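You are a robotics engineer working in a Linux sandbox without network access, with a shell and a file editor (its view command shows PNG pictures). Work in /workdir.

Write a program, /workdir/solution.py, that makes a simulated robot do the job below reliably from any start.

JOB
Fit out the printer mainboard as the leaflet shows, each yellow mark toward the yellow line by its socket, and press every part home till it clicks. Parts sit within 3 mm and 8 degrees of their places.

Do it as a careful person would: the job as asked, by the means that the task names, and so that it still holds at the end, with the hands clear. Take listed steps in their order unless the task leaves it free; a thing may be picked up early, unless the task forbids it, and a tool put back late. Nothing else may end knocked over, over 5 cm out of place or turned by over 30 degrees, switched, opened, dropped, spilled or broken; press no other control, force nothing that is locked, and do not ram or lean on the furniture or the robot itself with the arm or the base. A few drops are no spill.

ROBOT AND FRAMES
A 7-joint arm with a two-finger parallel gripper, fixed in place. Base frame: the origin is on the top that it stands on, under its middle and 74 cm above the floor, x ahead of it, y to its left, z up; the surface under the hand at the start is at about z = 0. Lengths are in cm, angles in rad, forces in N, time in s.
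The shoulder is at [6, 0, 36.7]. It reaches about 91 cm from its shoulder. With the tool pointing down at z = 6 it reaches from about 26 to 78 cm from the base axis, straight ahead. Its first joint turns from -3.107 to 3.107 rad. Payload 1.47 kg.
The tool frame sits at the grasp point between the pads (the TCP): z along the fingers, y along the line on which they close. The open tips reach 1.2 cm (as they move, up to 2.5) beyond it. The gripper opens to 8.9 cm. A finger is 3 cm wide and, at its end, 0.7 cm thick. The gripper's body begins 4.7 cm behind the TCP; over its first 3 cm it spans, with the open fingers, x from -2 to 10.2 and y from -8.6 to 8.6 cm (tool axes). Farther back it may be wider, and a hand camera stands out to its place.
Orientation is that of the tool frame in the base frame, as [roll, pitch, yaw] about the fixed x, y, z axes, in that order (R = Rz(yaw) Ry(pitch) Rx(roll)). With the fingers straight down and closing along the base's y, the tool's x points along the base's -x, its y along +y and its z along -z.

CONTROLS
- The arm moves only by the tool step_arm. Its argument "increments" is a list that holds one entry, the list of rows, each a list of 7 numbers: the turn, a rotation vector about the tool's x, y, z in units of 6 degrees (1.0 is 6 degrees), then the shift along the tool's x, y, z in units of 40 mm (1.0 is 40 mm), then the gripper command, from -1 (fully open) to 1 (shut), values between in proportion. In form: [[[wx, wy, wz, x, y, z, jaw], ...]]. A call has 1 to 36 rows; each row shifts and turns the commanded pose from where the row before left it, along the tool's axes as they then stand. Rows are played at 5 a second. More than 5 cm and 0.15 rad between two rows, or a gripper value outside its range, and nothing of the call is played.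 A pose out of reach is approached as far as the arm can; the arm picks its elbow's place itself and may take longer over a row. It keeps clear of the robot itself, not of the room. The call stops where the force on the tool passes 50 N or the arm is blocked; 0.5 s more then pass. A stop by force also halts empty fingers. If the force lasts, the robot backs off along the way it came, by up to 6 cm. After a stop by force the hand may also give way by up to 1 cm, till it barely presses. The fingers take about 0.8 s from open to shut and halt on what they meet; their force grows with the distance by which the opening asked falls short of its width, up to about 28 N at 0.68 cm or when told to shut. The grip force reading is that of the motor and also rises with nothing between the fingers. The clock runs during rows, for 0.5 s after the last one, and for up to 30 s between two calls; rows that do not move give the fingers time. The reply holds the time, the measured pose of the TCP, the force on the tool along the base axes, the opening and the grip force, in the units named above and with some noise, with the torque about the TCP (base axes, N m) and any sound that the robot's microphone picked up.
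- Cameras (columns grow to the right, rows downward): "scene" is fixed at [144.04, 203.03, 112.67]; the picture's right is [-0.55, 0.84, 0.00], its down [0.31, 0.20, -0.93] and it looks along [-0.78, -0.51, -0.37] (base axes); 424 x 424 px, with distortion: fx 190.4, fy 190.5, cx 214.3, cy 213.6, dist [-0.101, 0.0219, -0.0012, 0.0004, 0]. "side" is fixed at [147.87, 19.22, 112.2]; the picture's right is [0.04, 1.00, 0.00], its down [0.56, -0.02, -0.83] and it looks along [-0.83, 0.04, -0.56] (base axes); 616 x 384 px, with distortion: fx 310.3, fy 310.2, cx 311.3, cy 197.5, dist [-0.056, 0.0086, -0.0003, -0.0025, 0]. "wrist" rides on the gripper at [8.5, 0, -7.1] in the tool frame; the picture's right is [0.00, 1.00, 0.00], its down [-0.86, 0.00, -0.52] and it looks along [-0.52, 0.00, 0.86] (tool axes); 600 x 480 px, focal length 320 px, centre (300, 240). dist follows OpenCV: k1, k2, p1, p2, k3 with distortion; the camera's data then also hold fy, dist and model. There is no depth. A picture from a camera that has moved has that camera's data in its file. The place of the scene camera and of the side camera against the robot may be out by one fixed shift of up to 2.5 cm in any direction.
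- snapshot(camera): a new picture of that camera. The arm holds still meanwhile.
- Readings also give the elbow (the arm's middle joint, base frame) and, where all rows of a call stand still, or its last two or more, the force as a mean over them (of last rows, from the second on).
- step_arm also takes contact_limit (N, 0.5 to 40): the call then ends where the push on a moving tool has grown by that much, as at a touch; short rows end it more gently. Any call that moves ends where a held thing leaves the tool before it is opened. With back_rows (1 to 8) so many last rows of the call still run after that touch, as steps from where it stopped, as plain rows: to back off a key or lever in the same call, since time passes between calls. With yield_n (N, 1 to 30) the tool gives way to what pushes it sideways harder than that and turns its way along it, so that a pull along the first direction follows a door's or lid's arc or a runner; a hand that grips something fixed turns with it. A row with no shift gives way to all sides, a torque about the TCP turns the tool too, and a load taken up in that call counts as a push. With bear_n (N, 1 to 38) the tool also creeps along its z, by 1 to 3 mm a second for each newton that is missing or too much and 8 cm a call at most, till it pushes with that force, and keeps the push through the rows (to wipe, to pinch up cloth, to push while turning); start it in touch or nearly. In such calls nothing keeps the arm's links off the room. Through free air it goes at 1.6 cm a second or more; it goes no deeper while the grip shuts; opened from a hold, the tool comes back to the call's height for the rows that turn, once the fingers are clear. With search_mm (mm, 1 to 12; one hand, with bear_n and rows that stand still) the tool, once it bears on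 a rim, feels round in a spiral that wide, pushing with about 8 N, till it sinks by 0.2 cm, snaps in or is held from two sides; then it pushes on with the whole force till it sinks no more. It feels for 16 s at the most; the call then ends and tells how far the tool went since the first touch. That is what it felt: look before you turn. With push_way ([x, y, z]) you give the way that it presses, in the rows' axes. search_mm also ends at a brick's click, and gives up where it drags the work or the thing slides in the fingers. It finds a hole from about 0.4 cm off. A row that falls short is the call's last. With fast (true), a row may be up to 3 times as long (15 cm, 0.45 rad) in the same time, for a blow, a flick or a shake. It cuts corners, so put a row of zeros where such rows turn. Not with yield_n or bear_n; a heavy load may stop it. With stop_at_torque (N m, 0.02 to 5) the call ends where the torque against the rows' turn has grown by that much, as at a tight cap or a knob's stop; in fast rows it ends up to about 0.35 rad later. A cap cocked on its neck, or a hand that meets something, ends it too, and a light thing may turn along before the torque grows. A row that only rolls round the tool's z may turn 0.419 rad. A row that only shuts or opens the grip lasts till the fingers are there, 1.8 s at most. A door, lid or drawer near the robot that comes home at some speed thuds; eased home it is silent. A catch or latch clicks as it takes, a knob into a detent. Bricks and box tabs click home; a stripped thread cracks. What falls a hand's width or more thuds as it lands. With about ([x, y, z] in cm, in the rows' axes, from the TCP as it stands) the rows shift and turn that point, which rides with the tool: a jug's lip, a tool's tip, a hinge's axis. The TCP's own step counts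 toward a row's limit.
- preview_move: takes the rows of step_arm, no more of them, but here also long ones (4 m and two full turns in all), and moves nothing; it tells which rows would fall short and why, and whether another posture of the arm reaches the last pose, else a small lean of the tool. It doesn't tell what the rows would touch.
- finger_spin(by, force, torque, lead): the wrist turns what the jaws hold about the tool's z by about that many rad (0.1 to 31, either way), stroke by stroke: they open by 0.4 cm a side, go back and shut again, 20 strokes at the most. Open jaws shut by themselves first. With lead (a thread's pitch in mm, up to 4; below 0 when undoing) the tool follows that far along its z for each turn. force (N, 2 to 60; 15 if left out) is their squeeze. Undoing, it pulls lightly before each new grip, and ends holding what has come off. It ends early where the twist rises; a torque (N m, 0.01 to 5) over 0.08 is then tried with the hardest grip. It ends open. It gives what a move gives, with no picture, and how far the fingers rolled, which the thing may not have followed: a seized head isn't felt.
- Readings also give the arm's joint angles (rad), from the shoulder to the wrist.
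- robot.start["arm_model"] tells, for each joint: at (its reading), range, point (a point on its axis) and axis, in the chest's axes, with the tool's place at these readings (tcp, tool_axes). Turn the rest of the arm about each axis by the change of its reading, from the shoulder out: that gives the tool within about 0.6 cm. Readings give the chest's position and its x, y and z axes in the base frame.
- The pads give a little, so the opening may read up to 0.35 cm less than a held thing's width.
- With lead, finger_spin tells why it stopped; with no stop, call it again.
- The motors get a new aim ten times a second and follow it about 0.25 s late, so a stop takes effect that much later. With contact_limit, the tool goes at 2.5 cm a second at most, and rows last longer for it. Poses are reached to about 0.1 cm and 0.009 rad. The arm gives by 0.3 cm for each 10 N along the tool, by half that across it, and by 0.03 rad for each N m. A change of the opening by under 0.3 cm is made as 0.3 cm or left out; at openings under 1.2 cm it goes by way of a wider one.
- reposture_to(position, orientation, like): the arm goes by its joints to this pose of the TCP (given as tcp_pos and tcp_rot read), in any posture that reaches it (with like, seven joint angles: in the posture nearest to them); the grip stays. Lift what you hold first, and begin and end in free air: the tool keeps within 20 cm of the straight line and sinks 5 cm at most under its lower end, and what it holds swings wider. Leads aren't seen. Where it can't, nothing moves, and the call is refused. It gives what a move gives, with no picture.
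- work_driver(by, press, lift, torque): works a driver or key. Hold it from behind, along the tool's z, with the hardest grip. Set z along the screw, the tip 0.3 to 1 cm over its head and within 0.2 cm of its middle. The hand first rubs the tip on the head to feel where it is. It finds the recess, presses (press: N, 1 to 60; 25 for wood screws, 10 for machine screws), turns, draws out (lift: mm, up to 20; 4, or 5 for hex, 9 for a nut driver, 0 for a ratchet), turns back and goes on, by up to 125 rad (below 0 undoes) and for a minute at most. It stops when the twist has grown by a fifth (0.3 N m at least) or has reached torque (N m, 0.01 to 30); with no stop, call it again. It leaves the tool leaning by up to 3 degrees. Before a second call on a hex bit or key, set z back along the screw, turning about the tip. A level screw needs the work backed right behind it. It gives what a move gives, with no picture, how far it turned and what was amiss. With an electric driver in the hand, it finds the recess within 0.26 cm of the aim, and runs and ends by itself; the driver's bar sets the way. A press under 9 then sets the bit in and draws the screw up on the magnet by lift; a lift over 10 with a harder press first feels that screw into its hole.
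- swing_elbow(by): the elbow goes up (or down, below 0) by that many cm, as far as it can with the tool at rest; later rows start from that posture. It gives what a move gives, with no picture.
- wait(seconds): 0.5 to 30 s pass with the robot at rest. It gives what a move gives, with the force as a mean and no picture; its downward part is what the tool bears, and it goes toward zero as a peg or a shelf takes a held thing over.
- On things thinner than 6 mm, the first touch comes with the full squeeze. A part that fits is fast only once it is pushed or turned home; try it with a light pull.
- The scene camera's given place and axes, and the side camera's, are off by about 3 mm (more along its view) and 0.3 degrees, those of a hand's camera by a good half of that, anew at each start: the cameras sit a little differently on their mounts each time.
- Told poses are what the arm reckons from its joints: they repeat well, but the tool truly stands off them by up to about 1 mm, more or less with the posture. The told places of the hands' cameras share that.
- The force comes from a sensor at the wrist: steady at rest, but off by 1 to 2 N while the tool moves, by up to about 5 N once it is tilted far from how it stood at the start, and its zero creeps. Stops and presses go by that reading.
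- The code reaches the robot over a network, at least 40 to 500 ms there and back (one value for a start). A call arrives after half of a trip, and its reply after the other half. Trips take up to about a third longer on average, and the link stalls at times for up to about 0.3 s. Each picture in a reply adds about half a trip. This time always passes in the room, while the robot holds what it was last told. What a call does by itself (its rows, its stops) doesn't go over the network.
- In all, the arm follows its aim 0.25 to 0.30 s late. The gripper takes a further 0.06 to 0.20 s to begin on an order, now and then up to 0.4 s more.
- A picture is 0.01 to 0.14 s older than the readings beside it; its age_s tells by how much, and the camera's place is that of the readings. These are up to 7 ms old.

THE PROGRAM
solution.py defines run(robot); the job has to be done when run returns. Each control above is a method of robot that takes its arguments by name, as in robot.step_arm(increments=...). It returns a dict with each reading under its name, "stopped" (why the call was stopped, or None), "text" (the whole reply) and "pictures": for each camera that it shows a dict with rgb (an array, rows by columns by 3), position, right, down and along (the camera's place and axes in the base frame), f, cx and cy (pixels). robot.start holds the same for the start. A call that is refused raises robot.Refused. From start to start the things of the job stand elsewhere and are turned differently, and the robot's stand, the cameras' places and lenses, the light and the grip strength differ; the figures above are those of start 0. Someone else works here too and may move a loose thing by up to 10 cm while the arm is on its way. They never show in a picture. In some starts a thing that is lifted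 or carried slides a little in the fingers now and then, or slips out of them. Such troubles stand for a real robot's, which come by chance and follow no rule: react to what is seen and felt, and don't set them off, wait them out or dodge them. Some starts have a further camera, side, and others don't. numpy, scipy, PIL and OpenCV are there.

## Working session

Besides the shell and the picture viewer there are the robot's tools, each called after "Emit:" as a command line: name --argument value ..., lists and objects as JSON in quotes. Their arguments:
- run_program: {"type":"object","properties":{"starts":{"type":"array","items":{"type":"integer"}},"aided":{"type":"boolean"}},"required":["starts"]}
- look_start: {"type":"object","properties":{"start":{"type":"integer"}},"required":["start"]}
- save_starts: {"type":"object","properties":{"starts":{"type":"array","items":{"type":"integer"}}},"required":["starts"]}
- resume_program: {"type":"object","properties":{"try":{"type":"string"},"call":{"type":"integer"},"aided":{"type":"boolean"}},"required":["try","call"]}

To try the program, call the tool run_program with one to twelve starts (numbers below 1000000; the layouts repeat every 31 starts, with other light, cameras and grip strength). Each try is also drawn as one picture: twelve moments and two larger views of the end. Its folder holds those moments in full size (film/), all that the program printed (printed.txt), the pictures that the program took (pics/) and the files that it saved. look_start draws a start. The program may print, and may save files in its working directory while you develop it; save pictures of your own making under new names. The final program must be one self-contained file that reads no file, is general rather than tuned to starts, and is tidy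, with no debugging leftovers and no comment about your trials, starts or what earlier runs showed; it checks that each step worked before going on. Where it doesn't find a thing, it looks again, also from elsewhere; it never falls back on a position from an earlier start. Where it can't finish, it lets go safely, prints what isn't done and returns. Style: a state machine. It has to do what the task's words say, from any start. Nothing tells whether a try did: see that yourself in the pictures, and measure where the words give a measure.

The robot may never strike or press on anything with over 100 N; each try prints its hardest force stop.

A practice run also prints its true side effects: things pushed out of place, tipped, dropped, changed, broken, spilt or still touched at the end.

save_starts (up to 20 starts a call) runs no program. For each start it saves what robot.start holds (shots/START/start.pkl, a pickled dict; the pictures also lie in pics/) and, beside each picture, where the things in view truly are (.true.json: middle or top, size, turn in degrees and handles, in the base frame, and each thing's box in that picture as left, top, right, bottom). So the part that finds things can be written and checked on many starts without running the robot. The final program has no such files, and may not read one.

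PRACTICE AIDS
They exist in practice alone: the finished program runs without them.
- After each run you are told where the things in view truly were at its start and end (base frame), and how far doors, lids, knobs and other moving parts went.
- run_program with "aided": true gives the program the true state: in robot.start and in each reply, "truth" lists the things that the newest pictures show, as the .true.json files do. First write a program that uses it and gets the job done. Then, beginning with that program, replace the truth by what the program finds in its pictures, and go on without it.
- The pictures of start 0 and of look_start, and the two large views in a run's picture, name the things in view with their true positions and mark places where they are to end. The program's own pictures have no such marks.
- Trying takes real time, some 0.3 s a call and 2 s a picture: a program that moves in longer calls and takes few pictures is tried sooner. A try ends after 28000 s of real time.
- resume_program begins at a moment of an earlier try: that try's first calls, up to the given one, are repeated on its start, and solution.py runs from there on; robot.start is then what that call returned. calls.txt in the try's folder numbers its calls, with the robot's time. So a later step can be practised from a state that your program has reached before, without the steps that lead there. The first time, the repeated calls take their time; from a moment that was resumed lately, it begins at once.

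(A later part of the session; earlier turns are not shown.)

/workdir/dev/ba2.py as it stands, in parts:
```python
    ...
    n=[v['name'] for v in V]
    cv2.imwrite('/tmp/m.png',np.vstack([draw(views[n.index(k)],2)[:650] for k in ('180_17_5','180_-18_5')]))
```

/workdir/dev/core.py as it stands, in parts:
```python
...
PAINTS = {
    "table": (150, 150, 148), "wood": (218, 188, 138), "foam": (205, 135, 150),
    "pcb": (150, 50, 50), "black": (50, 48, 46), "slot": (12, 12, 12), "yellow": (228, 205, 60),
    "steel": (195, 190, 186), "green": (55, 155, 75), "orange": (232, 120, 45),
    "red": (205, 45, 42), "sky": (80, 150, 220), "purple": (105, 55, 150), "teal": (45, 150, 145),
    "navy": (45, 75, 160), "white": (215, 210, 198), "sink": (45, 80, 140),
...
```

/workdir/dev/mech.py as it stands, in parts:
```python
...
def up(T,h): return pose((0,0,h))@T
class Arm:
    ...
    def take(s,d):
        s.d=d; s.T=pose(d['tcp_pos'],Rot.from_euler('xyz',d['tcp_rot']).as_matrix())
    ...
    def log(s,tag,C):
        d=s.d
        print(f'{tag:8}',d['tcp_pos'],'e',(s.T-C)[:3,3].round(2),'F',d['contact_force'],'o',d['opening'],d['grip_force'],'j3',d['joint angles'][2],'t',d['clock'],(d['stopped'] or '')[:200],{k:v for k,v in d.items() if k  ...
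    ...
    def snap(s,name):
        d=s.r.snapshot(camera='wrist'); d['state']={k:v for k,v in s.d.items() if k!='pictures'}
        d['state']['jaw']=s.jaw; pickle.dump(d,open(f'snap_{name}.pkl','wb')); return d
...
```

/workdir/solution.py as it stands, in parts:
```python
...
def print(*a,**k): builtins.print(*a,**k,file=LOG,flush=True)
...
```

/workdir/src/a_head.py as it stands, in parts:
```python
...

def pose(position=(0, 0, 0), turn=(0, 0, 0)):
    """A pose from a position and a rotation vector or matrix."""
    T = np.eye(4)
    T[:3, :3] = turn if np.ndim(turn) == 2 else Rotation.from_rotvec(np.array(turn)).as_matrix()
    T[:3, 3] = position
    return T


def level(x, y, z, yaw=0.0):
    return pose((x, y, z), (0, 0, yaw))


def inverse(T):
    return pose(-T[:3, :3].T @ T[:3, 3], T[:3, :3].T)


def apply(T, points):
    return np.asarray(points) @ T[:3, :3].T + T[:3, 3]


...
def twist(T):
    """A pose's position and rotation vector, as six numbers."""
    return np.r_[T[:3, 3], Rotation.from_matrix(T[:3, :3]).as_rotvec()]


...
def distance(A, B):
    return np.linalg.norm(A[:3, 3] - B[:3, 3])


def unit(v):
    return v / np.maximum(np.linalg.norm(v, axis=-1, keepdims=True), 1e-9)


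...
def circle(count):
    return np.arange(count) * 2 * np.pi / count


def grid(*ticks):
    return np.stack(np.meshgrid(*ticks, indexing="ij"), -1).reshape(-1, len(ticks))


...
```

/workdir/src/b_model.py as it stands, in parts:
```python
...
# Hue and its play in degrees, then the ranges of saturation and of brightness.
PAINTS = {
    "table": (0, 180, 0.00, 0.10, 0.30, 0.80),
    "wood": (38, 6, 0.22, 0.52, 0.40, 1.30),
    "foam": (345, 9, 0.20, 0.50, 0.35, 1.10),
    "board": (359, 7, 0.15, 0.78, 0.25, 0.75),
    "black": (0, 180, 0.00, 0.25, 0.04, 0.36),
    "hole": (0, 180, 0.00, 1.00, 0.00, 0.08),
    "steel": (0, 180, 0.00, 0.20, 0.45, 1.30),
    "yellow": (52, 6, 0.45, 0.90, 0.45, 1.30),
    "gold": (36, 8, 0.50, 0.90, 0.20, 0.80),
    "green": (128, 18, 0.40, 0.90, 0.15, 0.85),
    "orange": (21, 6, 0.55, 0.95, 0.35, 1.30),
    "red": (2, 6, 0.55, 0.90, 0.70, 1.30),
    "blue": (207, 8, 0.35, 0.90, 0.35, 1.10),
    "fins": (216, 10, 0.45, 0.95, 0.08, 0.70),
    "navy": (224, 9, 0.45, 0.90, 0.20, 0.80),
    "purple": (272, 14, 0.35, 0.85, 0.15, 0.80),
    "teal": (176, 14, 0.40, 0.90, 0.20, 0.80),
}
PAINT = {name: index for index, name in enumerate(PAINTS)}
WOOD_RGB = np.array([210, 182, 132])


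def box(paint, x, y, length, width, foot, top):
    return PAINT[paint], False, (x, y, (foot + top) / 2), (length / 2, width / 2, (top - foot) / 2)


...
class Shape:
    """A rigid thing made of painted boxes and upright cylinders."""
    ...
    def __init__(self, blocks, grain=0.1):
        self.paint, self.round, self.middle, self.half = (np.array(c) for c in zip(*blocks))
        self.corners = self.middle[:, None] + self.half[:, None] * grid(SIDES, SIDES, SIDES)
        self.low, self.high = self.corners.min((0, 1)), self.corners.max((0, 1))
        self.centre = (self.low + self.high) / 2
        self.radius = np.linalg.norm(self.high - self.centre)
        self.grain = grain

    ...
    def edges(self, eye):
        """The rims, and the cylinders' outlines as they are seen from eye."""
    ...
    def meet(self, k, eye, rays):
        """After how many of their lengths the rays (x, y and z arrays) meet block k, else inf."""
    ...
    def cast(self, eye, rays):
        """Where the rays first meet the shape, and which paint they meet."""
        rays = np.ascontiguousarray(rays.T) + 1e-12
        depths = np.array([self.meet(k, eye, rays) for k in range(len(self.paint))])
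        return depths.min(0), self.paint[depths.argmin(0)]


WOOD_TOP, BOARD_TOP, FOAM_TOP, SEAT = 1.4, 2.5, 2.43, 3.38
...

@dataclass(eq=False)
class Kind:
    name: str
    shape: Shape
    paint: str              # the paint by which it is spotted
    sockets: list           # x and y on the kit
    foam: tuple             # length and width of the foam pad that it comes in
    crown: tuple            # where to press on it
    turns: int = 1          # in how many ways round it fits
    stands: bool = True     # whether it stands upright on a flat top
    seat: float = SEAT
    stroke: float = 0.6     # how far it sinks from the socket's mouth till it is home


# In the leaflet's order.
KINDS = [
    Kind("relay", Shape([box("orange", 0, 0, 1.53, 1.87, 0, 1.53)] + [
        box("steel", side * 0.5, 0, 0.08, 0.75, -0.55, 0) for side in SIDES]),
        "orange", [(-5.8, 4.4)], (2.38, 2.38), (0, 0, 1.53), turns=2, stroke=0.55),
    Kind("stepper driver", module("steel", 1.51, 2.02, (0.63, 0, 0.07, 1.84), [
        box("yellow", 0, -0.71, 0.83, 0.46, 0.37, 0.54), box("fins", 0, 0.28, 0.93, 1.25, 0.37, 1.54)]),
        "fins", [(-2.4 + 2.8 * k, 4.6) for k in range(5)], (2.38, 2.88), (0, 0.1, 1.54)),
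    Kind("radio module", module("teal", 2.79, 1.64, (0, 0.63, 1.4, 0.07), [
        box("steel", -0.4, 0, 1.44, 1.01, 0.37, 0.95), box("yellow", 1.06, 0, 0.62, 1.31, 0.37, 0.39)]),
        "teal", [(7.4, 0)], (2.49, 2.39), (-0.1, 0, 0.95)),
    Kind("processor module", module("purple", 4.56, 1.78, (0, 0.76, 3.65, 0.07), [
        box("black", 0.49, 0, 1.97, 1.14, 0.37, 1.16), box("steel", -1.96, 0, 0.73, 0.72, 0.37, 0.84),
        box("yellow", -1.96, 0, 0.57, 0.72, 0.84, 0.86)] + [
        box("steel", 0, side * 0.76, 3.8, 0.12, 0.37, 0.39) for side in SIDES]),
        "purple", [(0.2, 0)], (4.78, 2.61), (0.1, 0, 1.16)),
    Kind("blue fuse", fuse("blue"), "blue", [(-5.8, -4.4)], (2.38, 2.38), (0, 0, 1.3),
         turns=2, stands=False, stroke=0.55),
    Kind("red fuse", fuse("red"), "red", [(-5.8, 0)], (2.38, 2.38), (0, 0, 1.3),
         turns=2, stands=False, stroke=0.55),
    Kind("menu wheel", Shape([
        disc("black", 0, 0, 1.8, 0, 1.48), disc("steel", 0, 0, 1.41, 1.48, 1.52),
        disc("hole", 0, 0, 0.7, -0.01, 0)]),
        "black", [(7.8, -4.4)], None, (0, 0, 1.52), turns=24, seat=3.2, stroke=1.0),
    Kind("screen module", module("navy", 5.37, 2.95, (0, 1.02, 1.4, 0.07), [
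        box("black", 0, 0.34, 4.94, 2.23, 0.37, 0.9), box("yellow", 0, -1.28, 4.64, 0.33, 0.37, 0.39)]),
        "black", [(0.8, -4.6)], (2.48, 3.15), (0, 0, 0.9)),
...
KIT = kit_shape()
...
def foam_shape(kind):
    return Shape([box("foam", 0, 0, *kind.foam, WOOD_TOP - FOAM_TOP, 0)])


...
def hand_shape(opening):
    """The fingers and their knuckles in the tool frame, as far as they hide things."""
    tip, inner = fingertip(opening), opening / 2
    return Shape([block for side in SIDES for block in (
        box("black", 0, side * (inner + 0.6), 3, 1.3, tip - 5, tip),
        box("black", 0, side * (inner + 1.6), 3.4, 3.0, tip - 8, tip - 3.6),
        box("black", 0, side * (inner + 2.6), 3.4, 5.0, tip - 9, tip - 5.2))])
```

```bash
cd /workdir; cat > src/c_vision.py <<'E'
# ---------------------------------------------------------------- seeing

def likeness_table():
    """How like each paint (0 to 1) every colour of a 64 x 64 x 64 cube is."""
    rgb = (grid(*[np.arange(64)] * 3) + 0.5) * 5 / 255
    hue, saturation, value = cv2.cvtColor(rgb[None].astype(np.float32), cv2.COLOR_RGB2HSV)[0].T
    table = []
    for own, play, pale, rich, dark, light in PAINTS.values():
        misfit = (((hue - own + 180) % 360 - 180) / (play + 0.5 / (saturation * value + 0.01))) ** 4
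        misfit *= play < 180
        misfit += ((saturation - saturation.clip(pale, rich)) / (0.05 + 0.012 / value)) ** 2
        misfit += (np.log(value / value.clip(dark, light)) / 0.15) ** 2
        table.append(np.exp(-misfit / 2))
    return np.array(table, np.float32)


LIKENESS = likeness_table()


def sample(image, pixels):
    x, y = np.moveaxis(pixels.astype(np.float32), -1, 0)
    return cv2.remap(image, x, y, cv2.INTER_LINEAR, borderMode=cv2.BORDER_REPLICATE)


def colour_code(rgb):
    return np.minimum(rgb // 5, 63).astype(np.int32) @ np.array([4096, 64, 1], np.int32)


class View:
    """A picture from the wrist camera. A scene is a list of shapes with their poses."""

    def __init__(self, picture, mount, hand):
        self.rgb = cv2.GaussianBlur(np.asarray(picture["rgb"], np.float32), (0, 0), 0.7)
        axes = np.column_stack([picture[name] for name in ("right", "down", "along")])
        self.told = pose(picture["position"], Rotation.from_matrix(axes).as_matrix())
        self.camera = self.told @ mount
        self.focal = picture["f"]
        self.centre = np.array([picture["cx"], picture["cy"]]) - 0.5
        self.size = np.array(self.rgb.shape[1::-1])
        self.hand = hand

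    def project(self, points):
        """Pixels and depths of points given in the camera's frame."""
        depth = np.maximum(points[..., 2], 0.1)
        return points[..., :2] / depth[..., None] * self.focal + self.centre, depth

    def rays(self, pixels):
        """In the camera's frame, each with a depth of one."""
        return np.insert((pixels - self.centre) / self.focal, 2, 1, axis=-1)

    def render(self, scene):
        """The depth and the paint that the scene, on its table, gives each pixel."""
        rays = self.rays(np.dstack(np.meshgrid(*map(np.arange, self.size)))).astype(np.float32)
        depth = self.camera[2, 3] / np.maximum(rays @ -self.camera[2, :3], 0.01)
        paint = np.full(depth.shape, PAINT["table"])
        for shape, T in scene:
            seen = inverse(self.camera) @ T
            eye = inverse(seen)[:3, 3]
            pixels = self.project(apply(seen, shape.corners))[0].clip(-1, self.size).astype(int)
            for k, (low, high) in enumerate(zip(pixels.min(1).clip(0), pixels.max(1) + 1)):
                window = np.s_[low[1]:high[1], low[0]:high[0]]
                met = shape.meet(k, eye, np.moveaxis(rays[window] @ seen[:3, :3], -1, 0) + 1e-12)
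                paint[window][met < depth[window]] = shape.paint[k]
                depth[window] = np.minimum(depth[window], met)
        return depth, paint

    def balance(self, scene):
        """Takes exposure and colour cast out, going by the kit's wood."""
        wood = self.rgb[self.render(scene + [self.hand])[1] == PAINT["wood"]]
        wood = wood[wood[:, 0] > 1.2 * wood[:, 2] + 10]
        if len(wood) > 3000:
            self.rgb *= (WOOD_RGB / np.median(wood, 0)).astype(np.float32)

    def expect(self, scene):
        """Notes how well the known scene accounts for each pixel."""
        self.scene = scene + [self.hand]
        self.depth, paint = self.render(self.scene)
        self.code = colour_code(self.rgb)
        self.known = LIKENESS[paint, self.code]

    def spots(self, paint, height, least, most):
        """The middles of unexplained patches of a paint, with areas between least and most.

        A patch is taken to lie that high over what is behind it.
        """
        patches = (LIKENESS[PAINT[paint]][self.code] - self.known > 0.4).astype(np.uint8)
        patches = cv2.morphologyEx(patches, cv2.MORPH_OPEN, np.ones((3, 3)))
        patches = cv2.morphologyEx(patches, cv2.MORPH_CLOSE, np.ones((5, 5)))
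        stats, middles = cv2.connectedComponentsWithStats(patches)[2:]
        spots = []
        for count, (x, y) in zip(stats[1:, cv2.CC_STAT_AREA], middles[1:]):
            ray = self.camera[:3, :3] @ self.rays(np.array([x, y]))
            depth = self.depth[int(y), int(x)] + height / min(ray[2], -0.01)
            area = count * (depth / self.focal) ** 2
            if least < area < most and depth < 120:
                spots.append((area, self.camera[:3, 3] + depth * ray))
        return spots

    def evidence(self, shape, turns, places):
        """For many poses of a shape: the area that speaks for each, and the area that would show."""
        points, paints, shown = shape.probes
        R, eye = self.camera[:3, :3], self.camera[:3, 3]
        bearing = np.einsum("ni,nij->nj", eye - places, turns)
        seen = (R.T @ turns).astype(np.float32) @ points.T + ((places - eye) @ R).astype(np.float32)[..., None]
        depth = np.maximum(seen[:, 2], 0.1)
        x, y = ((seen[:, i] / depth * self.focal + float(self.centre[i] + 0.5)).astype(np.int32) for i in (0, 1))
        inside = (x >= 0) & (x < self.size[0]) & (y >= 0) & (y < self.size[1])
        pixel = (y * self.size[0] + x) * inside
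        area = shown[(bearing @ Shape.BEARINGS.T).argmax(1)] * (inside & (depth < self.depth.take(pixel) + 0.25))
        gain = LIKENESS.take(paints * LIKENESS.shape[1] + self.code.take(pixel)) - self.known.take(pixel)
        return (area * gain).sum(1), area.sum(1)

    def outline(self, shape, T):
        """The shape's visible edges between two paints: points, directions, and the paints."""
        seen = inverse(self.camera) @ T
        points, tangents = shape.edges(inverse(seen)[:3, 3])
        at, own = self.project(apply(seen, points))
        inside = ((at > 4) & (at < self.size - 5)).all(1)
        points, tangents, at, own = points[inside], tangents[inside], at[inside], own[inside]
        across = unit(self.project(apply(seen, points + 0.01 * tangents))[0] - at)[:, ::-1] * SIDES
        rays = self.rays(np.vstack([at + step * across for step in (-0.1, 0.1, -1.8, 1.8)]))
        depth, paint = np.full(len(rays), np.inf), np.full(len(rays), PAINT["table"])
        for other, place in self.scene + [(shape, T)]:
            camera = inverse(place) @ self.camera
            local, towards = rays @ camera[:3, :3].T, other.centre - camera[:3, 3]
            near = np.flatnonzero(towards @ towards - (unit(local) @ towards) ** 2 < other.radius ** 2)
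            met, painted = other.cast(camera[:3, 3], local[near])
            first = met < depth[near]
            depth[near[first]], paint[near[first]] = met[first], painted[first]
        depth, paint = depth.reshape(4, -1), paint.reshape(4, -1)
        keep = (np.abs(depth[:2].min(0) - own) < 0.06) & (paint[0] != paint[1]) & (paint[:2] == paint[2:]).all(0)
        return points[keep], tangents[keep], paint[:2, keep]

    def trace(self, outline, T, reach):
        """Seeks each point of an outline within reach pixels: where it is, its normal, its weight."""
        points, tangents, paint = outline
        seen = inverse(self.camera) @ T
        at = self.project(apply(seen, points))[0]
        along = unit(self.project(apply(seen, points + 0.01 * tangents))[0] - at)
        across = along[:, ::-1] * SIDES
        steps = np.arange(-reach - 2, reach + 2.1, 0.5)
        line = at[:, None] + steps[:, None] * across[:, None]
        colour = sum(sample(self.rgb, line + step * along[:, None]) for step in (-1, 0, 1)) / 3
        before, after = LIKENESS[paint[..., None], colour_code(colour)]
        slope = np.linalg.norm(colour[:, 4:-2] - colour[:, 2:-4], axis=2)
        left, peak, right = slope[:, :-2], slope[:, 1:-1], slope[:, 2:]
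        suits = (0.2 + before[:, :-8]) * (0.2 + after[:, 8:]) * peak / (peak + 15)
        suits *= (peak >= left) & (peak > right) & (peak > 5)
        best = np.arange(len(at)), (suits * np.exp(-(steps[4:-4] / reach) ** 2)).argmax(1)
        bend = np.maximum(2 * peak[best] - left[best] - right[best], 1e-3)
        shift = steps[4:-4][best[1]] + (0.25 * (right[best] - left[best]) / bend).clip(-0.5, 0.5)
        return at + shift[:, None] * across, across, suits[best]


def solve(misses, weights, start, play, reach):
    """The values near start, and within about play of zero, at which the edges' misses are least."""
    now = misses(start)
    slopes = np.column_stack([(misses(start + 1e-5 * e) - now) / 1e-5 for e in np.eye(len(start))])
    step = np.zeros(len(start))
    for _ in range(6):
        trust = weights / (1 + ((now + slopes @ step) / max(0.5, reach / 5)) ** 2) / max(2, reach / 2) ** 2
        step = -np.linalg.solve(slopes.T * trust @ slopes + np.diag(play ** -2.0),
                                slopes.T @ (trust * now) + start / play ** 2)
    return start + step, now + slopes @ step


def fit(shape, guess, views, play, reaches=(6, 4, 3, 2), mount_play=()):
    """Lays a shape's edges on those in the views.

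    play is how far it may shift along and turn about its own axes. Returns its pose and the share
    of its edges that were found. With mount_play the views' cameras are corrected as well.
    """
    play = np.r_[play, mount_play]
    values, share = np.zeros(len(play)), 0.0

    def placed(v):
        return guess @ pose(v[:3], v[3:6])

    def camera(view, v):
        return view.told @ pose(v[6:9], v[9:]) if mount_play else view.camera

    def misses(v):
        return np.concatenate([
            ((view.project(apply(inverse(camera(view, v)) @ placed(v), points))[0] - found) * across).sum(1)
            for view, points, found, across, _ in traces])

    for reach in reaches:
        outlines = [(view, view.outline(shape, placed(values))) for view in views]
        traces = [(view, outline[0], *view.trace(outline, placed(values), reach))
                  for view, outline in outlines if len(outline[0]) > 4]
        if not traces:
            return guess, 0.0
        weights = np.concatenate([trace[-1] for trace in traces])
        values, left = solve(misses, weights, values, play, reach)
        share = np.mean((np.abs(left) < 1.2) & (weights > 0.1))
        for view in views:
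            view.camera = camera(view, values)
    return placed(values), share


def support(shape, T, views):
    """The area that speaks for a shape at that pose, and its share of all that would show."""
    gain, area = sum(np.ravel(view.evidence(shape, T[None, :3, :3], T[None, :3, 3])) for view in views)
    return gain, gain / max(area, 0.3)


def search(shape, guesses, views, shift, turn, axes=np.eye(3), count=4):
    """The few poses near the guesses for which the colours speak most, the best first.

    shift and turn give the first scatter along and about the axes; it narrows round by round.
    """
    random = np.random.default_rng(0)
    turns, places = np.array([T[:3, :3] for T in guesses]), np.array([apply(T, shape.centre) for T in guesses])
    for scale, keep in zip(0.72 ** np.arange(9), (60, 40, 30, 20, 14, 10, 8, 6, count)):
        brood = int(np.clip(1500 / len(turns), 6, 60))
        noise = scale * random.normal(size=(len(turns), brood, 6))
        noise[:, 0] = 0
        noise = noise.reshape(-1, 6)
        turns = Rotation.from_rotvec(noise[:, 3:] * turn @ axes.T).as_matrix() @ turns.repeat(brood, 0)
        places = places.repeat(brood, 0) + noise[:, :3] * shift @ axes.T
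        gain = sum(view.evidence(shape, turns, places - turns @ shape.centre)[0] for view in views)
        best = gain.reshape(-1, brood).argmax(1) + np.arange(0, len(gain), brood)
        best = best[np.argsort(-gain[best])[:keep]]
        turns, places = turns[best], places[best]
    return [pose(place - R @ shape.centre, R) for R, place in zip(turns, places)]


E
cat > dev/lib.py <<'E'
import sys,pickle,time,glob,os
_src=''.join(open(f).read() for f in sorted(glob.glob('/workdir/src/[a-y]_*.py')))
open('/tmp/sol.py','w').write(_src); sys.path.insert(0,'/tmp')
from sol import *
import sol
np.set_printoptions(suppress=True,precision=3,linewidth=200)
NAMES={'plug-in relay':0,'stepper driver':1,'teal radio module':2,'purple processor module':3,'blue fuse':4,'red fuse':5,'menu wheel':6,'screen module':7,'green terminal plug':8}
def tool(s): return pose(s['tcp_pos'],Rotation.from_euler('xyz',s['tcp_rot']).as_matrix())
def load(f,mount=np.eye(4)):
    d=pickle.load(open(f,'rb')); s=d.get('state',d)
    v=View(d['pictures']['wrist'],mount,(hand_shape(s['opening']),tool(s))); v.d=d; v.s=s; v.name=f; return v
RGB=np.array([cv2.cvtColor(np.float32([[[h,(a+b)/2*(p<180),min(1,(c+d)/2)]]]),cv2.COLOR_HSV2RGB)[0,0]*255 for h,p,a,b,c,d in PAINTS.values()])
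def draw(v,items,s=2,gamma=1):
    im=cv2.resize((255*(v.rgb[:,:,::-1].clip(0,255)/255)**gamma).astype(np.uint8),None,fx=s,fy=s,interpolation=cv2.INTER_CUBIC)
    for sh,T in items:
        for p in v.project(apply(inverse(v.camera)@T,v.outline(sh,T)[0]))[0]:
            cv2.circle(im,tuple(((p+.5)*s).astype(int).tolist()),1,(255,255,0),-1)
    return im
def crop(v,sh,T,n=200,items=None):
    c,d=v.project(apply(inverse(v.camera)@T,sh.centre)); r=(sh.radius+.5)*v.focal/d; s=n/2/r
    M=np.array([[s,0,n/2-s*c[0]],[0,s,n/2-s*c[1]]])
    im=cv2.warpAffine(v.rgb[:,:,::-1].clip(0,255).astype(np.uint8),M,(n,n),flags=cv2.INTER_CUBIC)
    for sh,T in items or [(sh,T)]:
        for p in v.project(apply(inverse(v.camera)@T,v.outline(sh,T)[0]))[0]:
            cv2.circle(im,tuple((M@np.r_[p,1]).round().astype(int).tolist()),1,(255,255,0),-1)
    return im
def label(im,t):
    im=np.ascontiguousarray(im); cv2.putText(im,t,(2,12),0,.42,(0,0,0),3); cv2.putText(im,t,(2,12),0,.42,(255,255,255),1); return im
def tile(ims,cols,out='/tmp/m.png'):
    ims=list(ims)
    while len(ims)%cols: ims.append(ims[0]*0)
    cv2.imwrite(out,np.vstack([np.hstack(ims[i:i+cols]) for i in range(0,len(ims),cols)]))
RESTS=[(0,-21.8,8.5,0),(1,16,8.5,0),(1,21.8,8.5,0),(1,27.6,8.5,90),(1,21.8,1.5,-90),(1,27.6,1.5,0),(2,16,1.5,0),(3,-16,5.5,90),(4,-21.8,1.5,90),(5,-21.8,-5.5,0),(7,19,-5.5,0),(8,-27.6,8.5,0),(8,-27.6,1.5,90),(8,-27.6,-5.5,0)]
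def true_kit(start):
    import json
    for f in glob.glob(f'/workdir/shots/{start%31}/pics/*.true.json'):
        d=json.load(open(f)); d=d if isinstance(d,list) else d.get('things',d)
        for t in d:
            if t['name']=='screen module': return level(*t['centre'][:2],0,np.radians(t['yaw']))@pose((-19,5.5,0))
if os.path.exists('/tmp/m.png'): os.remove('/tmp/m.png')
E
cat > /tmp/t.py <<'E'
import sys; sys.path.insert(0,'dev')
from lib import *
print({tuple(pickle.load(open(f'shots/{i}/start.pkl','rb'))['chest position'][2:]) for i in range(31)})
S={}
ims=[]
for st in (3,5,6,8,9,28):
    V=[load(f'runs/008_start{st}/snap_cal{i}.pkl') for i in range(3)]; B=true_kit(st); t=time.time()
    g=[]
    for v in V: r=v.rgb.mean((0,1)); v.balance([(KIT,B)]); g.append(v.rgb.mean((0,1))/r); v.expect([])
    B2,sh=fit(KIT,B,V,(1,1,.03,.001,.001,.05),(12,8,6,4,3,2),(.2,.2,.3,.004,.004,.004))
    M=inverse(V[0].told)@V[0].camera
    print(st,twist(inverse(B)@B2),round(sh,2),twist(M),round(time.time()-t,1))
    V+=[load(f'runs/008_start{st}/snap_{n}.pkl',M) for n in('survey22','survey-22','relay_rest')]
    for v in V[3:]: r=v.rgb.mean((0,1)); v.balance([(KIT,B2)]); g.append(v.rgb.mean((0,1))/r)
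    print(np.array(g).round(2).tolist())
    sc=[(KIT,B2)]+[(s,B2@level(x,y,FOAM_TOP,np.radians(a))) for k,x,y,a in RESTS for s in(KINDS[k].shape,foam_shape(KINDS[k]))]
    for v in V:
        t=time.time(); d,p=v.render(sc+[v.hand]); t=time.time()-t
        for n,i in PAINT.items():
            m=cv2.erode(((p==i)&(d>13)).astype(np.uint8),np.ones((3,3)))>0
            S.setdefault(n,{}).setdefault(st,[]).append(v.rgb[m][::1 if m.sum()<5000 else 20])
    pickle.dump((B2,M),open(f'runs/008_start{st}/cal.pkl','wb'))
    if st in(8,9):
        for v in V[3:]:
            d,p=v.render(sc+[v.hand]); im=v.rgb.clip(0,255).astype(np.uint8); im[(p!=np.roll(p,1,0))|(p!=np.roll(p,1,1))]=(0,255,255); ims.append(im[:,:,::-1])
tile(ims,3); print(t)
for n in S:
    print(n,end=': ')
    for st in S[n]:
        c=np.vstack(S[n][st])
        if len(c)<5: continue
        h=cv2.cvtColor(c[None]/255,cv2.COLOR_RGB2HSV)[0]; h[:,0]=(h[:,0]-PAINTS[n][0]+180)%360-180; h[:,1:]*=100
        print(' '.join('/'.join(str(int(x)) for x in r) for r in np.percentile(h,[8,50,92],axis=0).T),end=' | ')
    print()
E
python3 /tmp/t.py
```

```text
{(36.7,), (36.69,), (36.71,), (36.72,), (36.68,)}
3 [ 0.05  -0.034  0.001  0.    -0.     0.   ] 0.92 [-0.065 -0.185 -0.164  0.    -0.001 -0.001] 0.5
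[[1.0, 0.949999988079071, 0.8500000238418579], [1.1299999952316284, 1.0800000429153442, 0.9700000286102295], [1.0499999523162842, 1.0, 0.8999999761581421], [1.100000023841858, 1.0399999618530273, 0.9399999976158142], [1.0800000429153442, 1.0099999904632568, 0.9100000262260437], [1.0800000429153442, 1.0299999713897705, 0.9200000166893005]]
5 [ 0.081 -0.023  0.001 -0.    -0.    -0.006] 0.91 [ 0.038 -0.064 -0.046 -0.004  0.     0.   ] 0.4
[[1.0099999904632568, 1.0299999713897705, 1.0199999809265137], [1.090000033378601, 1.1200000047683716, 1.1200000047683716], [1.0800000429153442, 1.1299999952316284, 1.1200000047683716], [1.0399999618530273, 1.0399999618530273, 1.0199999809265137], [1.0399999618530273, 1.059999942779541, 1.0499999523162842], [1.1399999856948853, 1.1799999475479126, 1.1699999570846558]]
6 [-0.007 -0.111  0.001 -0.    -0.    -0.001] 0.9 [-0.032  0.111  0.259 -0.003  0.     0.   ] 0.4
[[0.9599999785423279, 0.9300000071525574, 0.9100000262260437], [0.8899999856948853, 0.8600000143051147, 0.8500000238418579], [0.9200000166893005, 0.8999999761581421, 0.8899999856948853], [0.8500000238418579, 0.800000011920929, 0.7699999809265137], [0.949999988079071, 0.9100000262260437, 0.8700000047683716], [0.8700000047683716, 0.8600000143051147, 0.8299999833106995]]
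8 [0.008 0.067 0.005 0.    0.    0.002] 0.87 [-0.277 -0.272  0.193 -0.001 -0.001 -0.   ] 0.4
[[1.1299999952316284, 1.100000023841858, 1.059999942779541], [1.1299999952316284, 1.100000023841858, 1.0700000524520874], [1.149999976158142, 1.1299999952316284, 1.100000023841858], [1.100000023841858, 1.059999942779541, 1.0199999809265137], [1.0700000524520874, 1.0399999618530273, 1.0], [1.2400000095367432, 1.2400000095367432, 1.2100000381469727]]
9 [-0.054 -0.199 -0.001 -0.     0.    -0.002] 0.91 [-0.072  0.174  0.083 -0.007 -0.001 -0.001] 0.4
[[0.8199999928474426, 0.7699999809265137, 0.7699999809265137], [0.8199999928474426, 0.8100000023841858, 0.8100000023841858], [0.8199999928474426, 0.7799999713897705, 0.7900000214576721], [0.8199999928474426, 0.7200000286102295, 0.7099999785423279], [0.8199999928474426, 0.7599999904632568, 0.7599999904632568], [0.8199999928474426, 0.800000011920929, 0.8100000023841858]]
28 [-0.084 -0.065  0.002 -0.    -0.     0.002] 0.92 [-0.02  -0.043  0.211 -0.004 -0.001 -0.   ] 0.4
[[1.0700000524520874, 0.9599999785423279, 0.8899999856948853], [1.2200000286102295, 1.100000023841858, 1.0199999809265137], [1.100000023841858, 1.0, 0.9300000071525574], [1.149999976158142, 1.0499999523162842, 0.9900000095367432], [1.0499999523162842, 0.9399999976158142, 0.8799999952316284], [1.159999966621399, 1.0700000524520874, 1.0]]
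0.025363922119140625
table: 39/86/114 3/4/17 40/62/74 | 22/67/136 2/4/32 30/61/81 | 24/38/53 4/9/37 39/63/79 | 31/45/76 4/6/39 38/62/74 | 4/16/27 10/15/45 39/72/82 | 1/111/162 1/3/32 42/66/81 | 
wood: -1/1/4 31/35/40 70/83/89 | -1/1/6 30/37/43 68/82/89 | -2/1/5 28/36/43 72/82/87 | -2/0/3 30/36/43 70/82/88 | -9/0/10 24/35/45 79/82/82 | -1/2/7 27/33/39 72/86/93 | 
foam: 4/10/20 29/37/50 44/65/84 | 1/9/21 29/37/52 46/68/85 | 6/13/23 28/37/47 53/70/84 | 5/12/21 28/37/52 43/67/84 | 3/12/19 24/41/53 55/75/82 | 0/8/19 27/35/49 45/70/87 | 
board: 2/3/7 28/59/69 44/59/73 | 3/4/11 27/64/74 41/58/73 | 4/5/11 30/64/73 45/62/73 | 3/5/10 28/61/71 45/62/79 | 3/4/7 38/66/73 47/66/81 | 2/3/7 26/58/67 48/65/78 | 
black: -140/22/150 1/5/59 7/20/35 | -5/28/50 5/9/38 7/24/35 | 3/26/37 12/18/74 7/24/40 | 2/27/45 5/13/65 7/21/41 | 3/14/20 16/22/66 6/25/36 | -81/26/139 2/6/59 8/21/37 | 
hole: 
steel: 1/43/90 3/7/27 38/72/96 | -162/41/169 2/5/32 41/73/106 | 5/25/44 3/10/31 44/73/91 | 3/32/59 3/9/29 42/72/95 | -9/5/24 5/14/32 47/79/82 | -164/27/156 1/5/25 43/80/99 | 
yellow: -3/0/2 60/72/78 79/89/96 | -4/1/5 53/72/82 70/89/96 | -4/0/3 49/68/80 77/85/90 | -5/0/2 49/71/79 77/88/94 | -6/1/5 54/70/79 78/82/82 | -2/1/4 53/70/77 79/93/100 | 
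gold: 
green: -27/4/9 45/59/73 21/54/71 | -36/1/6 50/64/78 21/49/68 | -39/-2/5 47/60/73 23/51/67 | -33/0/6 43/59/71 21/54/71 | -34/-6/2 40/56/69 22/50/71 | -25/4/8 45/57/71 25/60/77 | 
orange: -4/0/3 61/76/89 67/90/99 | -2/1/3 63/72/91 78/94/98 | -2/2/7 49/56/89 75/86/90 | -4/1/4 61/69/90 66/90/96 | -3/6/10 53/62/89 78/82/82 | -3/1/4 57/72/89 71/92/99 | 
red: 0/2/8 29/71/82 55/85/97 | 0/2/6 23/73/83 72/84/99 | 0/2/6 27/73/82 71/81/87 | 1/3/7 24/68/82 58/86/95 | 0/4/7 22/71/83 70/78/82 | 0/2/5 24/70/81 61/86/98 | 
blue: -4/7/29 26/59/68 34/56/88 | -1/4/16 25/55/68 61/82/96 | -11/-1/29 13/46/62 59/80/86 | -4/6/47 22/52/62 31/61/90 | -14/-3/42 8/41/56 54/70/77 | -9/7/23 27/58/67 36/56/95 | 
fins: -18/1/18 20/58/79 26/35/78 | -14/0/9 22/57/75 30/55/82 | -16/-2/7 18/49/67 31/48/72 | -15/3/33 17/59/78 24/33/73 | -29/2/24 12/41/65 24/39/65 | -16/2/15 25/61/78 29/38/90 | 
navy: 0/2/8 14/56/69 43/54/65 | -173/2/20 5/46/64 40/63/78 | 1/7/167 4/36/54 46/54/72 | 0/4/17 22/50/73 30/49/64 | 4/9/137 12/45/57 43/59/72 | 1/3/11 21/60/72 38/44/60 | 
purple: -9/-3/4 22/38/57 46/61/74 | -5/-3/4 26/50/66 42/58/69 | 0/3/21 20/42/59 47/60/72 | -5/1/11 22/37/59 38/59/78 | 5/8/23 29/48/58 45/60/70 | -14/-4/2 24/37/57 50/66/84 | 
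teal: -24/-2/2 12/30/60 36/49/68 | -40/-1/6 8/51/74 36/51/63 | -39/-15/-4 9/30/52 34/46/68 | -97/-7/-1 6/30/60 33/49/66 | -75/-4/0 11/47/69 33/54/64 | -12/0/3 10/29/59 33/51/75 | 
```

View /tmp/m.png

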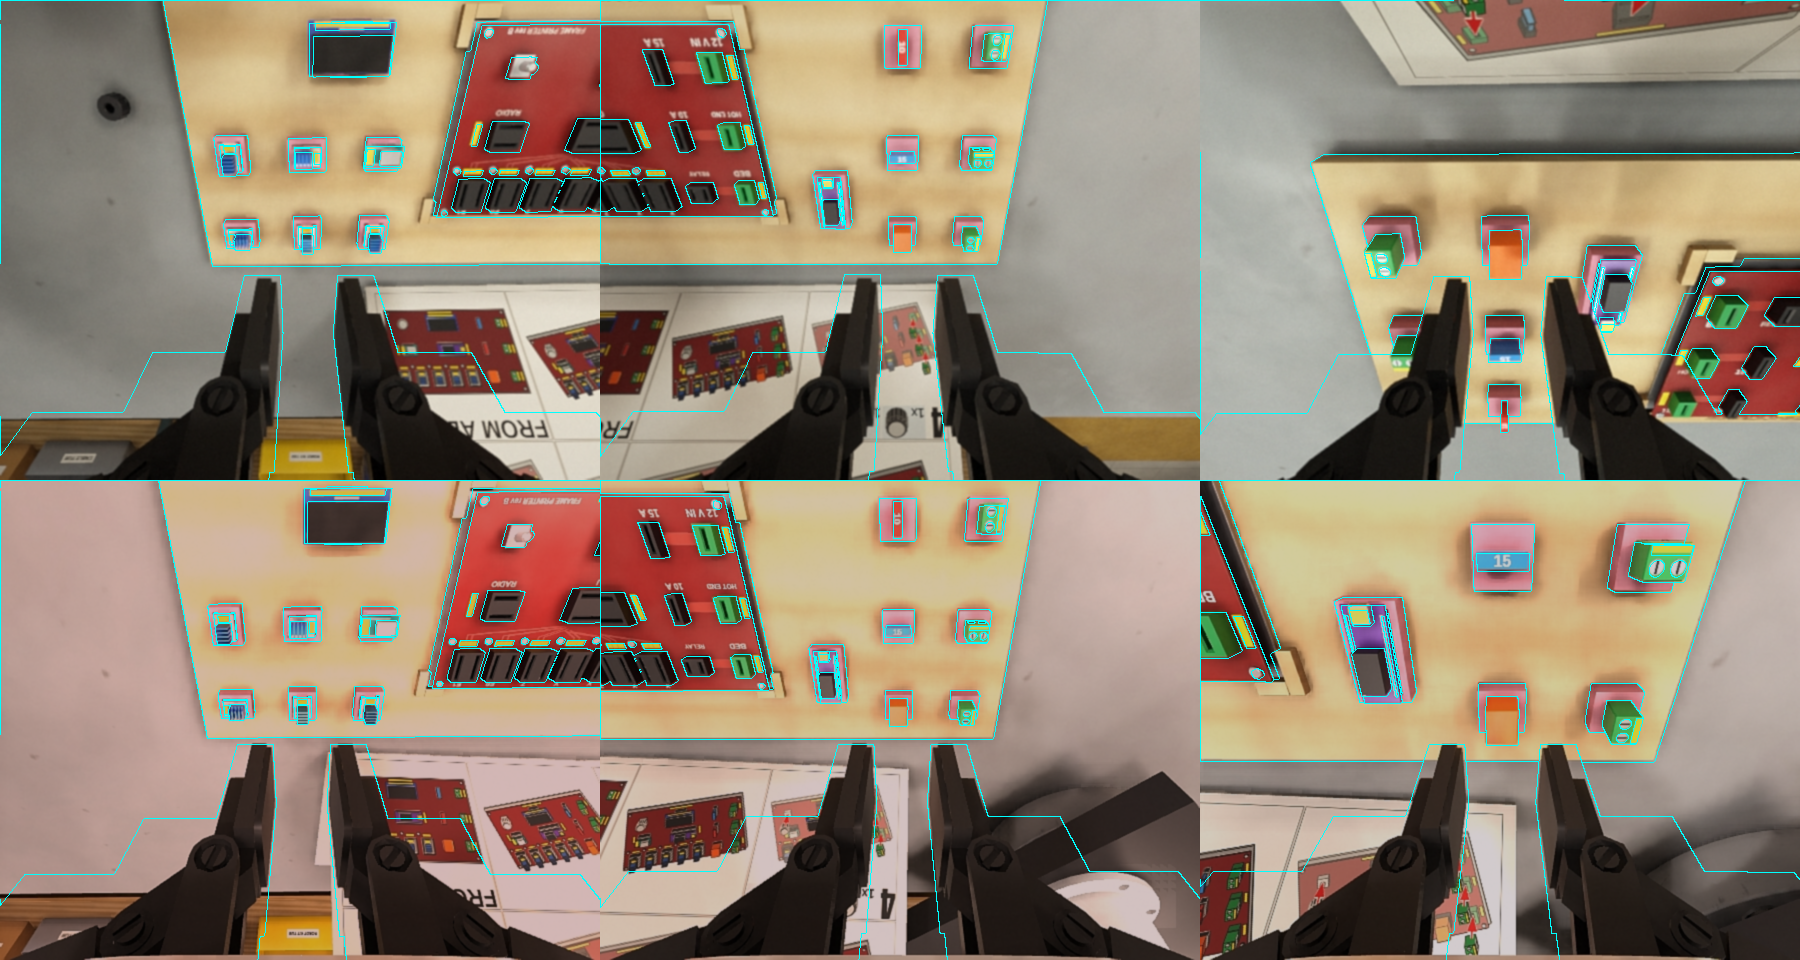

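```bash
cd /workdir; python3 - <<'E'
import re
s=open('src/b_model.py').read()
a=s.index('PAINTS = {'); b=s.index('PAINT = {')
s=s[:a]+'''PAINTS = {
    "table": (0, 180, 0.00, 0.12, 0.36, 0.85),
    "wood": (39, 7, 0.24, 0.50, 0.40, 1.30),
    "foam": (355, 13, 0.24, 0.52, 0.35, 1.00),
    "board": (3, 7, 0.18, 0.76, 0.25, 0.66),
    "black": (0, 180, 0.00, 0.25, 0.04, 0.36),
    "hole": (0, 180, 0.00, 1.00, 0.00, 0.09),
    "steel": (0, 180, 0.00, 0.16, 0.45, 1.30),
    "yellow": (53, 6, 0.50, 0.90, 0.50, 1.30),
    "gold": (36, 8, 0.50, 0.90, 0.20, 0.80),
    "green": (125, 25, 0.30, 0.90, 0.15, 0.90),
    "orange": (22, 7, 0.52, 0.95, 0.45, 1.30),
    "red": (4, 7, 0.55, 0.90, 0.74, 1.30),
    "blue": (208, 13, 0.22, 0.90, 0.36, 1.20),
    "fins": (216, 18, 0.22, 0.95, 0.10, 0.78),
    "navy": (227, 12, 0.22, 0.90, 0.20, 0.80),
    "purple": (274, 18, 0.22, 0.85, 0.15, 0.85),
    "teal": (172, 18, 0.20, 0.90, 0.20, 0.85),
}
'''+s[b:]
s=s.replace('''        self.paint, self.round, self.middle, self.half = (np''','''        self.blocks = blocks
        self.paint, self.round, self.middle, self.half = (np''')
s=s.replace('''        box("black", 0, side * (inner + 0.6), 3, 1.3, tip - 5, tip),
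        box("black", 0, side * (inner + 1.6), 3.4, 3.0, tip - 8, tip - 3.6),
        box("black", 0, side * (inner + 2.6), 3.4, 5.0, tip - 9, tip - 5.2))])''','''        box("black", 0, side * (inner + 0.55), 3, 1.2, tip - 5, tip),
        box("black", 0, side * (inner + 1.3), 3.4, 2.4, tip - 8, tip - 3.8),
        box("black", 0, side * (inner + 2.2), 3.4, 4.2, tip - 9, tip - 5.4))])''')
open('src/b_model.py','w').write(s)
s=open('src/c_vision.py').read()
a=s.index('    def balance('); b=s.index('    def expect(')
s=s[:a]+'''    def balance(self, scene):
        """Takes colour cast, exposure and soft shadows out, going by the wood and the board."""
        paint = self.render(scene + [self.hand])[1]
        warm = self.rgb[..., 0] > 1.2 * self.rgb[..., 2] + 10
        wood, board = (warm & (paint == PAINT[name]) for name in ("wood", "board"))
        unclipped = self.rgb[wood & (self.rgb.max(2) < 248)]
        if len(unclipped) < 500:
            return
        cast = np.median(unclipped / unclipped[:, 2:], 0)
        self.rgb *= WOOD_RGB / (cast * np.median(self.rgb[wood, 2]))
        due, seen = (cv2.blur(cv2.blur(red.astype(np.float32), (81, 81)), (81, 81)) + 10 for red in (
            WOOD_RGB[0] * wood + BOARD_RED * board, self.rgb[..., 0] * (wood | board)))
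        self.rgb *= (due / seen).clip(0.75, 1.4)[..., None]

'''+s[b:]
s=s.replace('''"""For many poses of a shape: the area that speaks for each, and the area that would show."""''','''"""For many poses of a shape, the areas that it newly explains, that match, and that show."""''')
s=s.replace('''        gain = LIKENESS.take(paints * LIKENESS.shape[1] + self.code.take(pixel)) - self.known.take(pixel)
        return (area * gain).sum(1), area.sum(1)''','''        like = LIKENESS.take(paints * LIKENESS.shape[1] + self.code.take(pixel))
        return (area * (like - self.known.take(pixel))).sum(1), (area * like).sum(1), area.sum(1)''')
a=s.index('def support('); b=s.index('def search(')
s=s[:a]+s[b:]+'''@dataclass
class Sighting:
    place: np.ndarray
    edges: float            # share of the edges that were found
    colours: float          # share of the area whose colours match
    gain: float             # area that only this thing explains

    @property
    def sure(self):
        return self.edges > 0.5 and self.colours > 0.5 and self.gain > 0.2

    @property
    def merit(self):
        return self.gain * self.edges


def sight(shape, guess, views, play, reaches=(6, 4, 3, 2)):
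    """Fits a shape to the views and tells how well it suits them."""
    T, edges = fit(shape, guess, views, play, reaches)
    gain, match, area = sum(np.ravel(view.evidence(shape, T[None, :3, :3], T[None, :3, 3])) for view in views)
    return Sighting(T, edges, match / max(area, 0.3), gain)


def merged(spots, apart=1.2):
    """The spots' points, the largest first, without those that lie beside a larger one."""
    points = []
    for _, point in sorted(spots, key=lambda spot: -spot[0]):
        if all(np.linalg.norm(point - other) > apart for other in points):
            points.append(point)
    return points


def find_kit(view):
    """The likeliest pose of the kit in a view from high up, if there is one."""
    view.expect([])
    guesses = [level(x, y, 0, yaw) for x, y, _ in merged(view.spots("board", BOARD_TOP, 40, 600))[:4]
               for yaw in circle(16)]
    if not guesses:
        return None
    sightings = [sight(KIT, guess, [view], (1, 1, 0.2, 0.003, 0.003, 0.05))
                 for guess in search(KIT, guesses, [view], (2, 2, 0), (0, 0, 0.15))]
    return max(sightings, key=lambda sighting: sighting.merit)


def find_packed(kind, views):
    """The poses of the parts of one kind that stand in their foam pads."""
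    packed = Shape(kind.shape.blocks + foam_shape(kind).blocks)
    spots = merged([spot for view in views for spot in view.spots(kind.paint, 1.8, 0.2, 22)])
    sightings, places = [], []
    for x, y, _ in spots[:12]:
        guesses = [level(x, y, FOAM_TOP, yaw) for yaw in circle(12)]
        sightings += [sight(packed, guess, views, (0.3, 0.3, 0.03, 0.003, 0.003, 0.1), (4, 2))
                      for guess in search(packed, guesses, views, (0.5, 0.5, 0), (0, 0, 0.2), count=2)]
    for sighting in sorted(sightings, key=lambda sighting: -sighting.merit):
        if sighting.sure and all(distance(sighting.place, place) > 2 for place in places):
            places.append(sighting.place)
    return places[:len(kind.sockets)]


LYING = [pose(turn=np.pi / 2 * np.array(axis)) for axis in ((0, 1, 0), (0, -1, 0), (1, 0, 0), (-1, 0, 0))]


def find_loose(shape, point, views):
    """The likeliest pose of a shape that lies near a point, any way up."""
    faces = [np.eye(4), pose(turn=(np.pi, 0, 0))] + LYING
    turns = [level(0, 0, 0, yaw) @ face for yaw in circle(18) for face in faces]
    turns += [pose(turn=R) for R in Rotation.random(140, random_state=0).as_matrix()]
    for shift, turn in ((0.5, 0.15), (0.2, 0.25)):
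        guesses = [pose(point) @ T @ pose(-shape.centre) for T in turns]
        found = search(shape, guesses, views, shift, turn, count=6)
        point = apply(found[0], shape.centre)
    sightings = [sight(shape, guess, views, (0.3, 0.3, 0.3, 0.2, 0.2, 0.2)) for guess in found]
    return max(sightings, key=lambda sighting: sighting.merit)


'''
open('src/c_vision.py','w').write(s)
s=open('src/b_model.py').read()
s=s.replace('WOOD_RGB = np.array([210, 182, 132])\n','WOOD_RGB, BOARD_RED = np.array([210, 182, 132]), 152\n')
open('src/b_model.py','w').write(s)
E
cat > /tmp/t.py <<'E'
import sys; sys.path.insert(0,'dev')
from lib import *
for st in (3,5,6,8,9,28):
    v=load(f'runs/008_start{st}/snap_high.pkl'); t=time.time(); s=find_kit(v); B=true_kit(st)
    print(st,'kit',s and (twist(inverse(B)@s.place),round(s.edges,2),round(s.colours,2),round(s.gain)),round(time.time()-t,1))
    B,M=pickle.load(open(f'runs/008_start{st}/cal.pkl','rb'))
    V=[load(f'runs/008_start{st}/snap_{n}.pkl',M) for n in('survey22','survey-22')]
    sc=[(KIT,B)]; t=time.time()
    for v in V: v.balance(sc)
    for k in sorted(KINDS,key=lambda k:-k.shape.radius):
        if not k.foam: continue
        for v in V: v.expect(sc)
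        P=find_packed(k,V); out=[]
        for T in P:
            e=min((twist(inverse(B@level(x,y,FOAM_TOP,np.radians(a)+f))@T) for kk,x,y,a in RESTS if KINDS[kk] is k for f in circle(k.turns)),key=np.linalg.norm)
            s=sight(Shape(k.shape.blocks+foam_shape(k).blocks),T,V,(.01,)*6,(2,))
            out.append('%s%.2f/%.2f'%('' if np.linalg.norm(e)<.25 else 'BAD',s.edges,s.colours))
        for T in P: sc=sc+[(k.shape,T),(foam_shape(k),T)]
        print(' ',k.name[:6],*out,end=';')
    print(round(time.time()-t))
for st in range(31):
    v=load(f'shots/{st}/start.pkl'); s=find_kit(v); B=true_kit(st)
    print(st,s and '%.1f %.2f %.2f %d'%(np.linalg.norm(twist(inverse(B)@s.place)),s.edges,s.colours,s.gain),end=' | ')
E
python3 /tmp/t.py
```

```text
3 kit (array([ 0.305, -0.286, -0.067,  0.   , -0.   , -0.001]), np.float64(0.9), np.float32(0.67), 340) 1.3
  screen 0.96/0.89;  proces 0.92/0.67;  radio  0.81/0.66;  steppe 0.90/0.82 0.96/0.79 0.91/0.79 0.99/0.78 0.93/0.77;  relay 0.98/0.89;  termin 0.98/0.71 0.93/0.63 0.95/0.70;  blue f 0.98/0.75;  red fu 0.99/0.94;9
5 kit (array([ 0.096,  0.026, -0.13 , -0.   , -0.001, -0.006]), np.float64(0.91), np.float32(0.84), 750) 1.1
  screen 1.00/0.87;  proces 0.92/0.70;  radio  0.82/0.68;  steppe 0.98/0.78 0.94/0.79 0.99/0.82 0.93/0.80 0.85/0.80;  relay 0.99/0.90;  termin 0.98/0.72 0.94/0.63 0.96/0.69;  blue f 0.90/0.74;  red fu 0.97/0.95;8
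6 kit (array([ 0.273, -0.221,  0.012, -0.   , -0.   , -0.   ]), np.float64(0.91), np.float32(0.79), 730) 1.3
  screen 0.99/0.88;  proces 0.89/0.58;  radio  0.84/0.67;  steppe 0.98/0.80 0.96/0.77 1.00/0.78 0.96/0.75 0.90/0.73;  relay 0.98/0.83;  termin 0.97/0.69 0.91/0.57 0.99/0.65;  blue f 0.96/0.73;  red fu 0.96/0.94;11
8 kit (array([ 0.013,  0.53 ,  0.165, -0.001, -0.   ,  0.   ]), np.float64(0.88), np.float32(0.83), 542) 1.4
  screen 0.97/0.91;  proces 0.88/0.69;  radio  0.85/0.65;  steppe 0.94/0.77 0.98/0.75 0.86/0.84 0.97/0.76 0.92/0.74;  relay 0.99/0.88;  termin 0.95/0.69 0.96/0.67 0.89/0.56;  blue f 0.97/0.71;  red fu 0.97/0.94;11
9 kit (array([18.677, 19.926,  0.02 ,  0.   ,  0.   , -2.139]), np.float64(0.19), np.float32(0.27), 34) 1.2
  screen 0.87/0.81;  proces 0.78/0.50;  radio ;  steppe;  relay;  termin 0.80/0.57;  blue f;  red fu 0.87/0.59;11
28 kit (array([-1.481, -0.005, -0.052,  0.   ,  0.   ,  0.002]), np.float64(0.39), np.float32(0.26), -139) 1.0
  screen 0.98/0.86;  proces 0.89/0.69;  radio  0.80/0.69;  steppe 0.95/0.82 0.91/0.82 0.97/0.79 0.95/0.75 0.88/0.74;  relay 0.98/0.89;  termin 0.98/0.72 0.94/0.61 0.95/0.70;  blue f 0.88/0.68;  red fu 0.94/0.93;10
0 0.2 0.90 0.80 854 | 1 0.5 0.83 0.74 263 | 2 0.4 0.90 0.82 727 | 3 0.6 0.92 0.64 369 | 4 0.4 0.87 0.76 697 | 5 0.1 0.88 0.81 901 | 6 0.3 0.91 0.76 563 | 7 0.4 0.95 0.80 820 | 8 0.2 0.86 0.82 516 | 9 0.2 0.82 0.33 97 | 10 0.2 0.93 0.83 585 | 11 0.2 0.80 0.76 564 | 12 0.3 0.90 0.78 796 | Traceback (most recent call last):
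  File "/tmp/t.py", line 23, in <module>
    print(st,s and '%.1f %.2f %.2f %d'%(np.linalg.norm(twist(inverse(B)@s.place)),s.edges,s.colours,s.gain),end=' | ')
                                                             ~~~~~~~^^^
  File "/tmp/sol.py", line 34, in inverse
    return pose(-T[:3, :3].T @ T[:3, 3], T[:3, :3].T)
                 ~^^^^^^^^
TypeError: 'NoneType' object is not subscriptable
```

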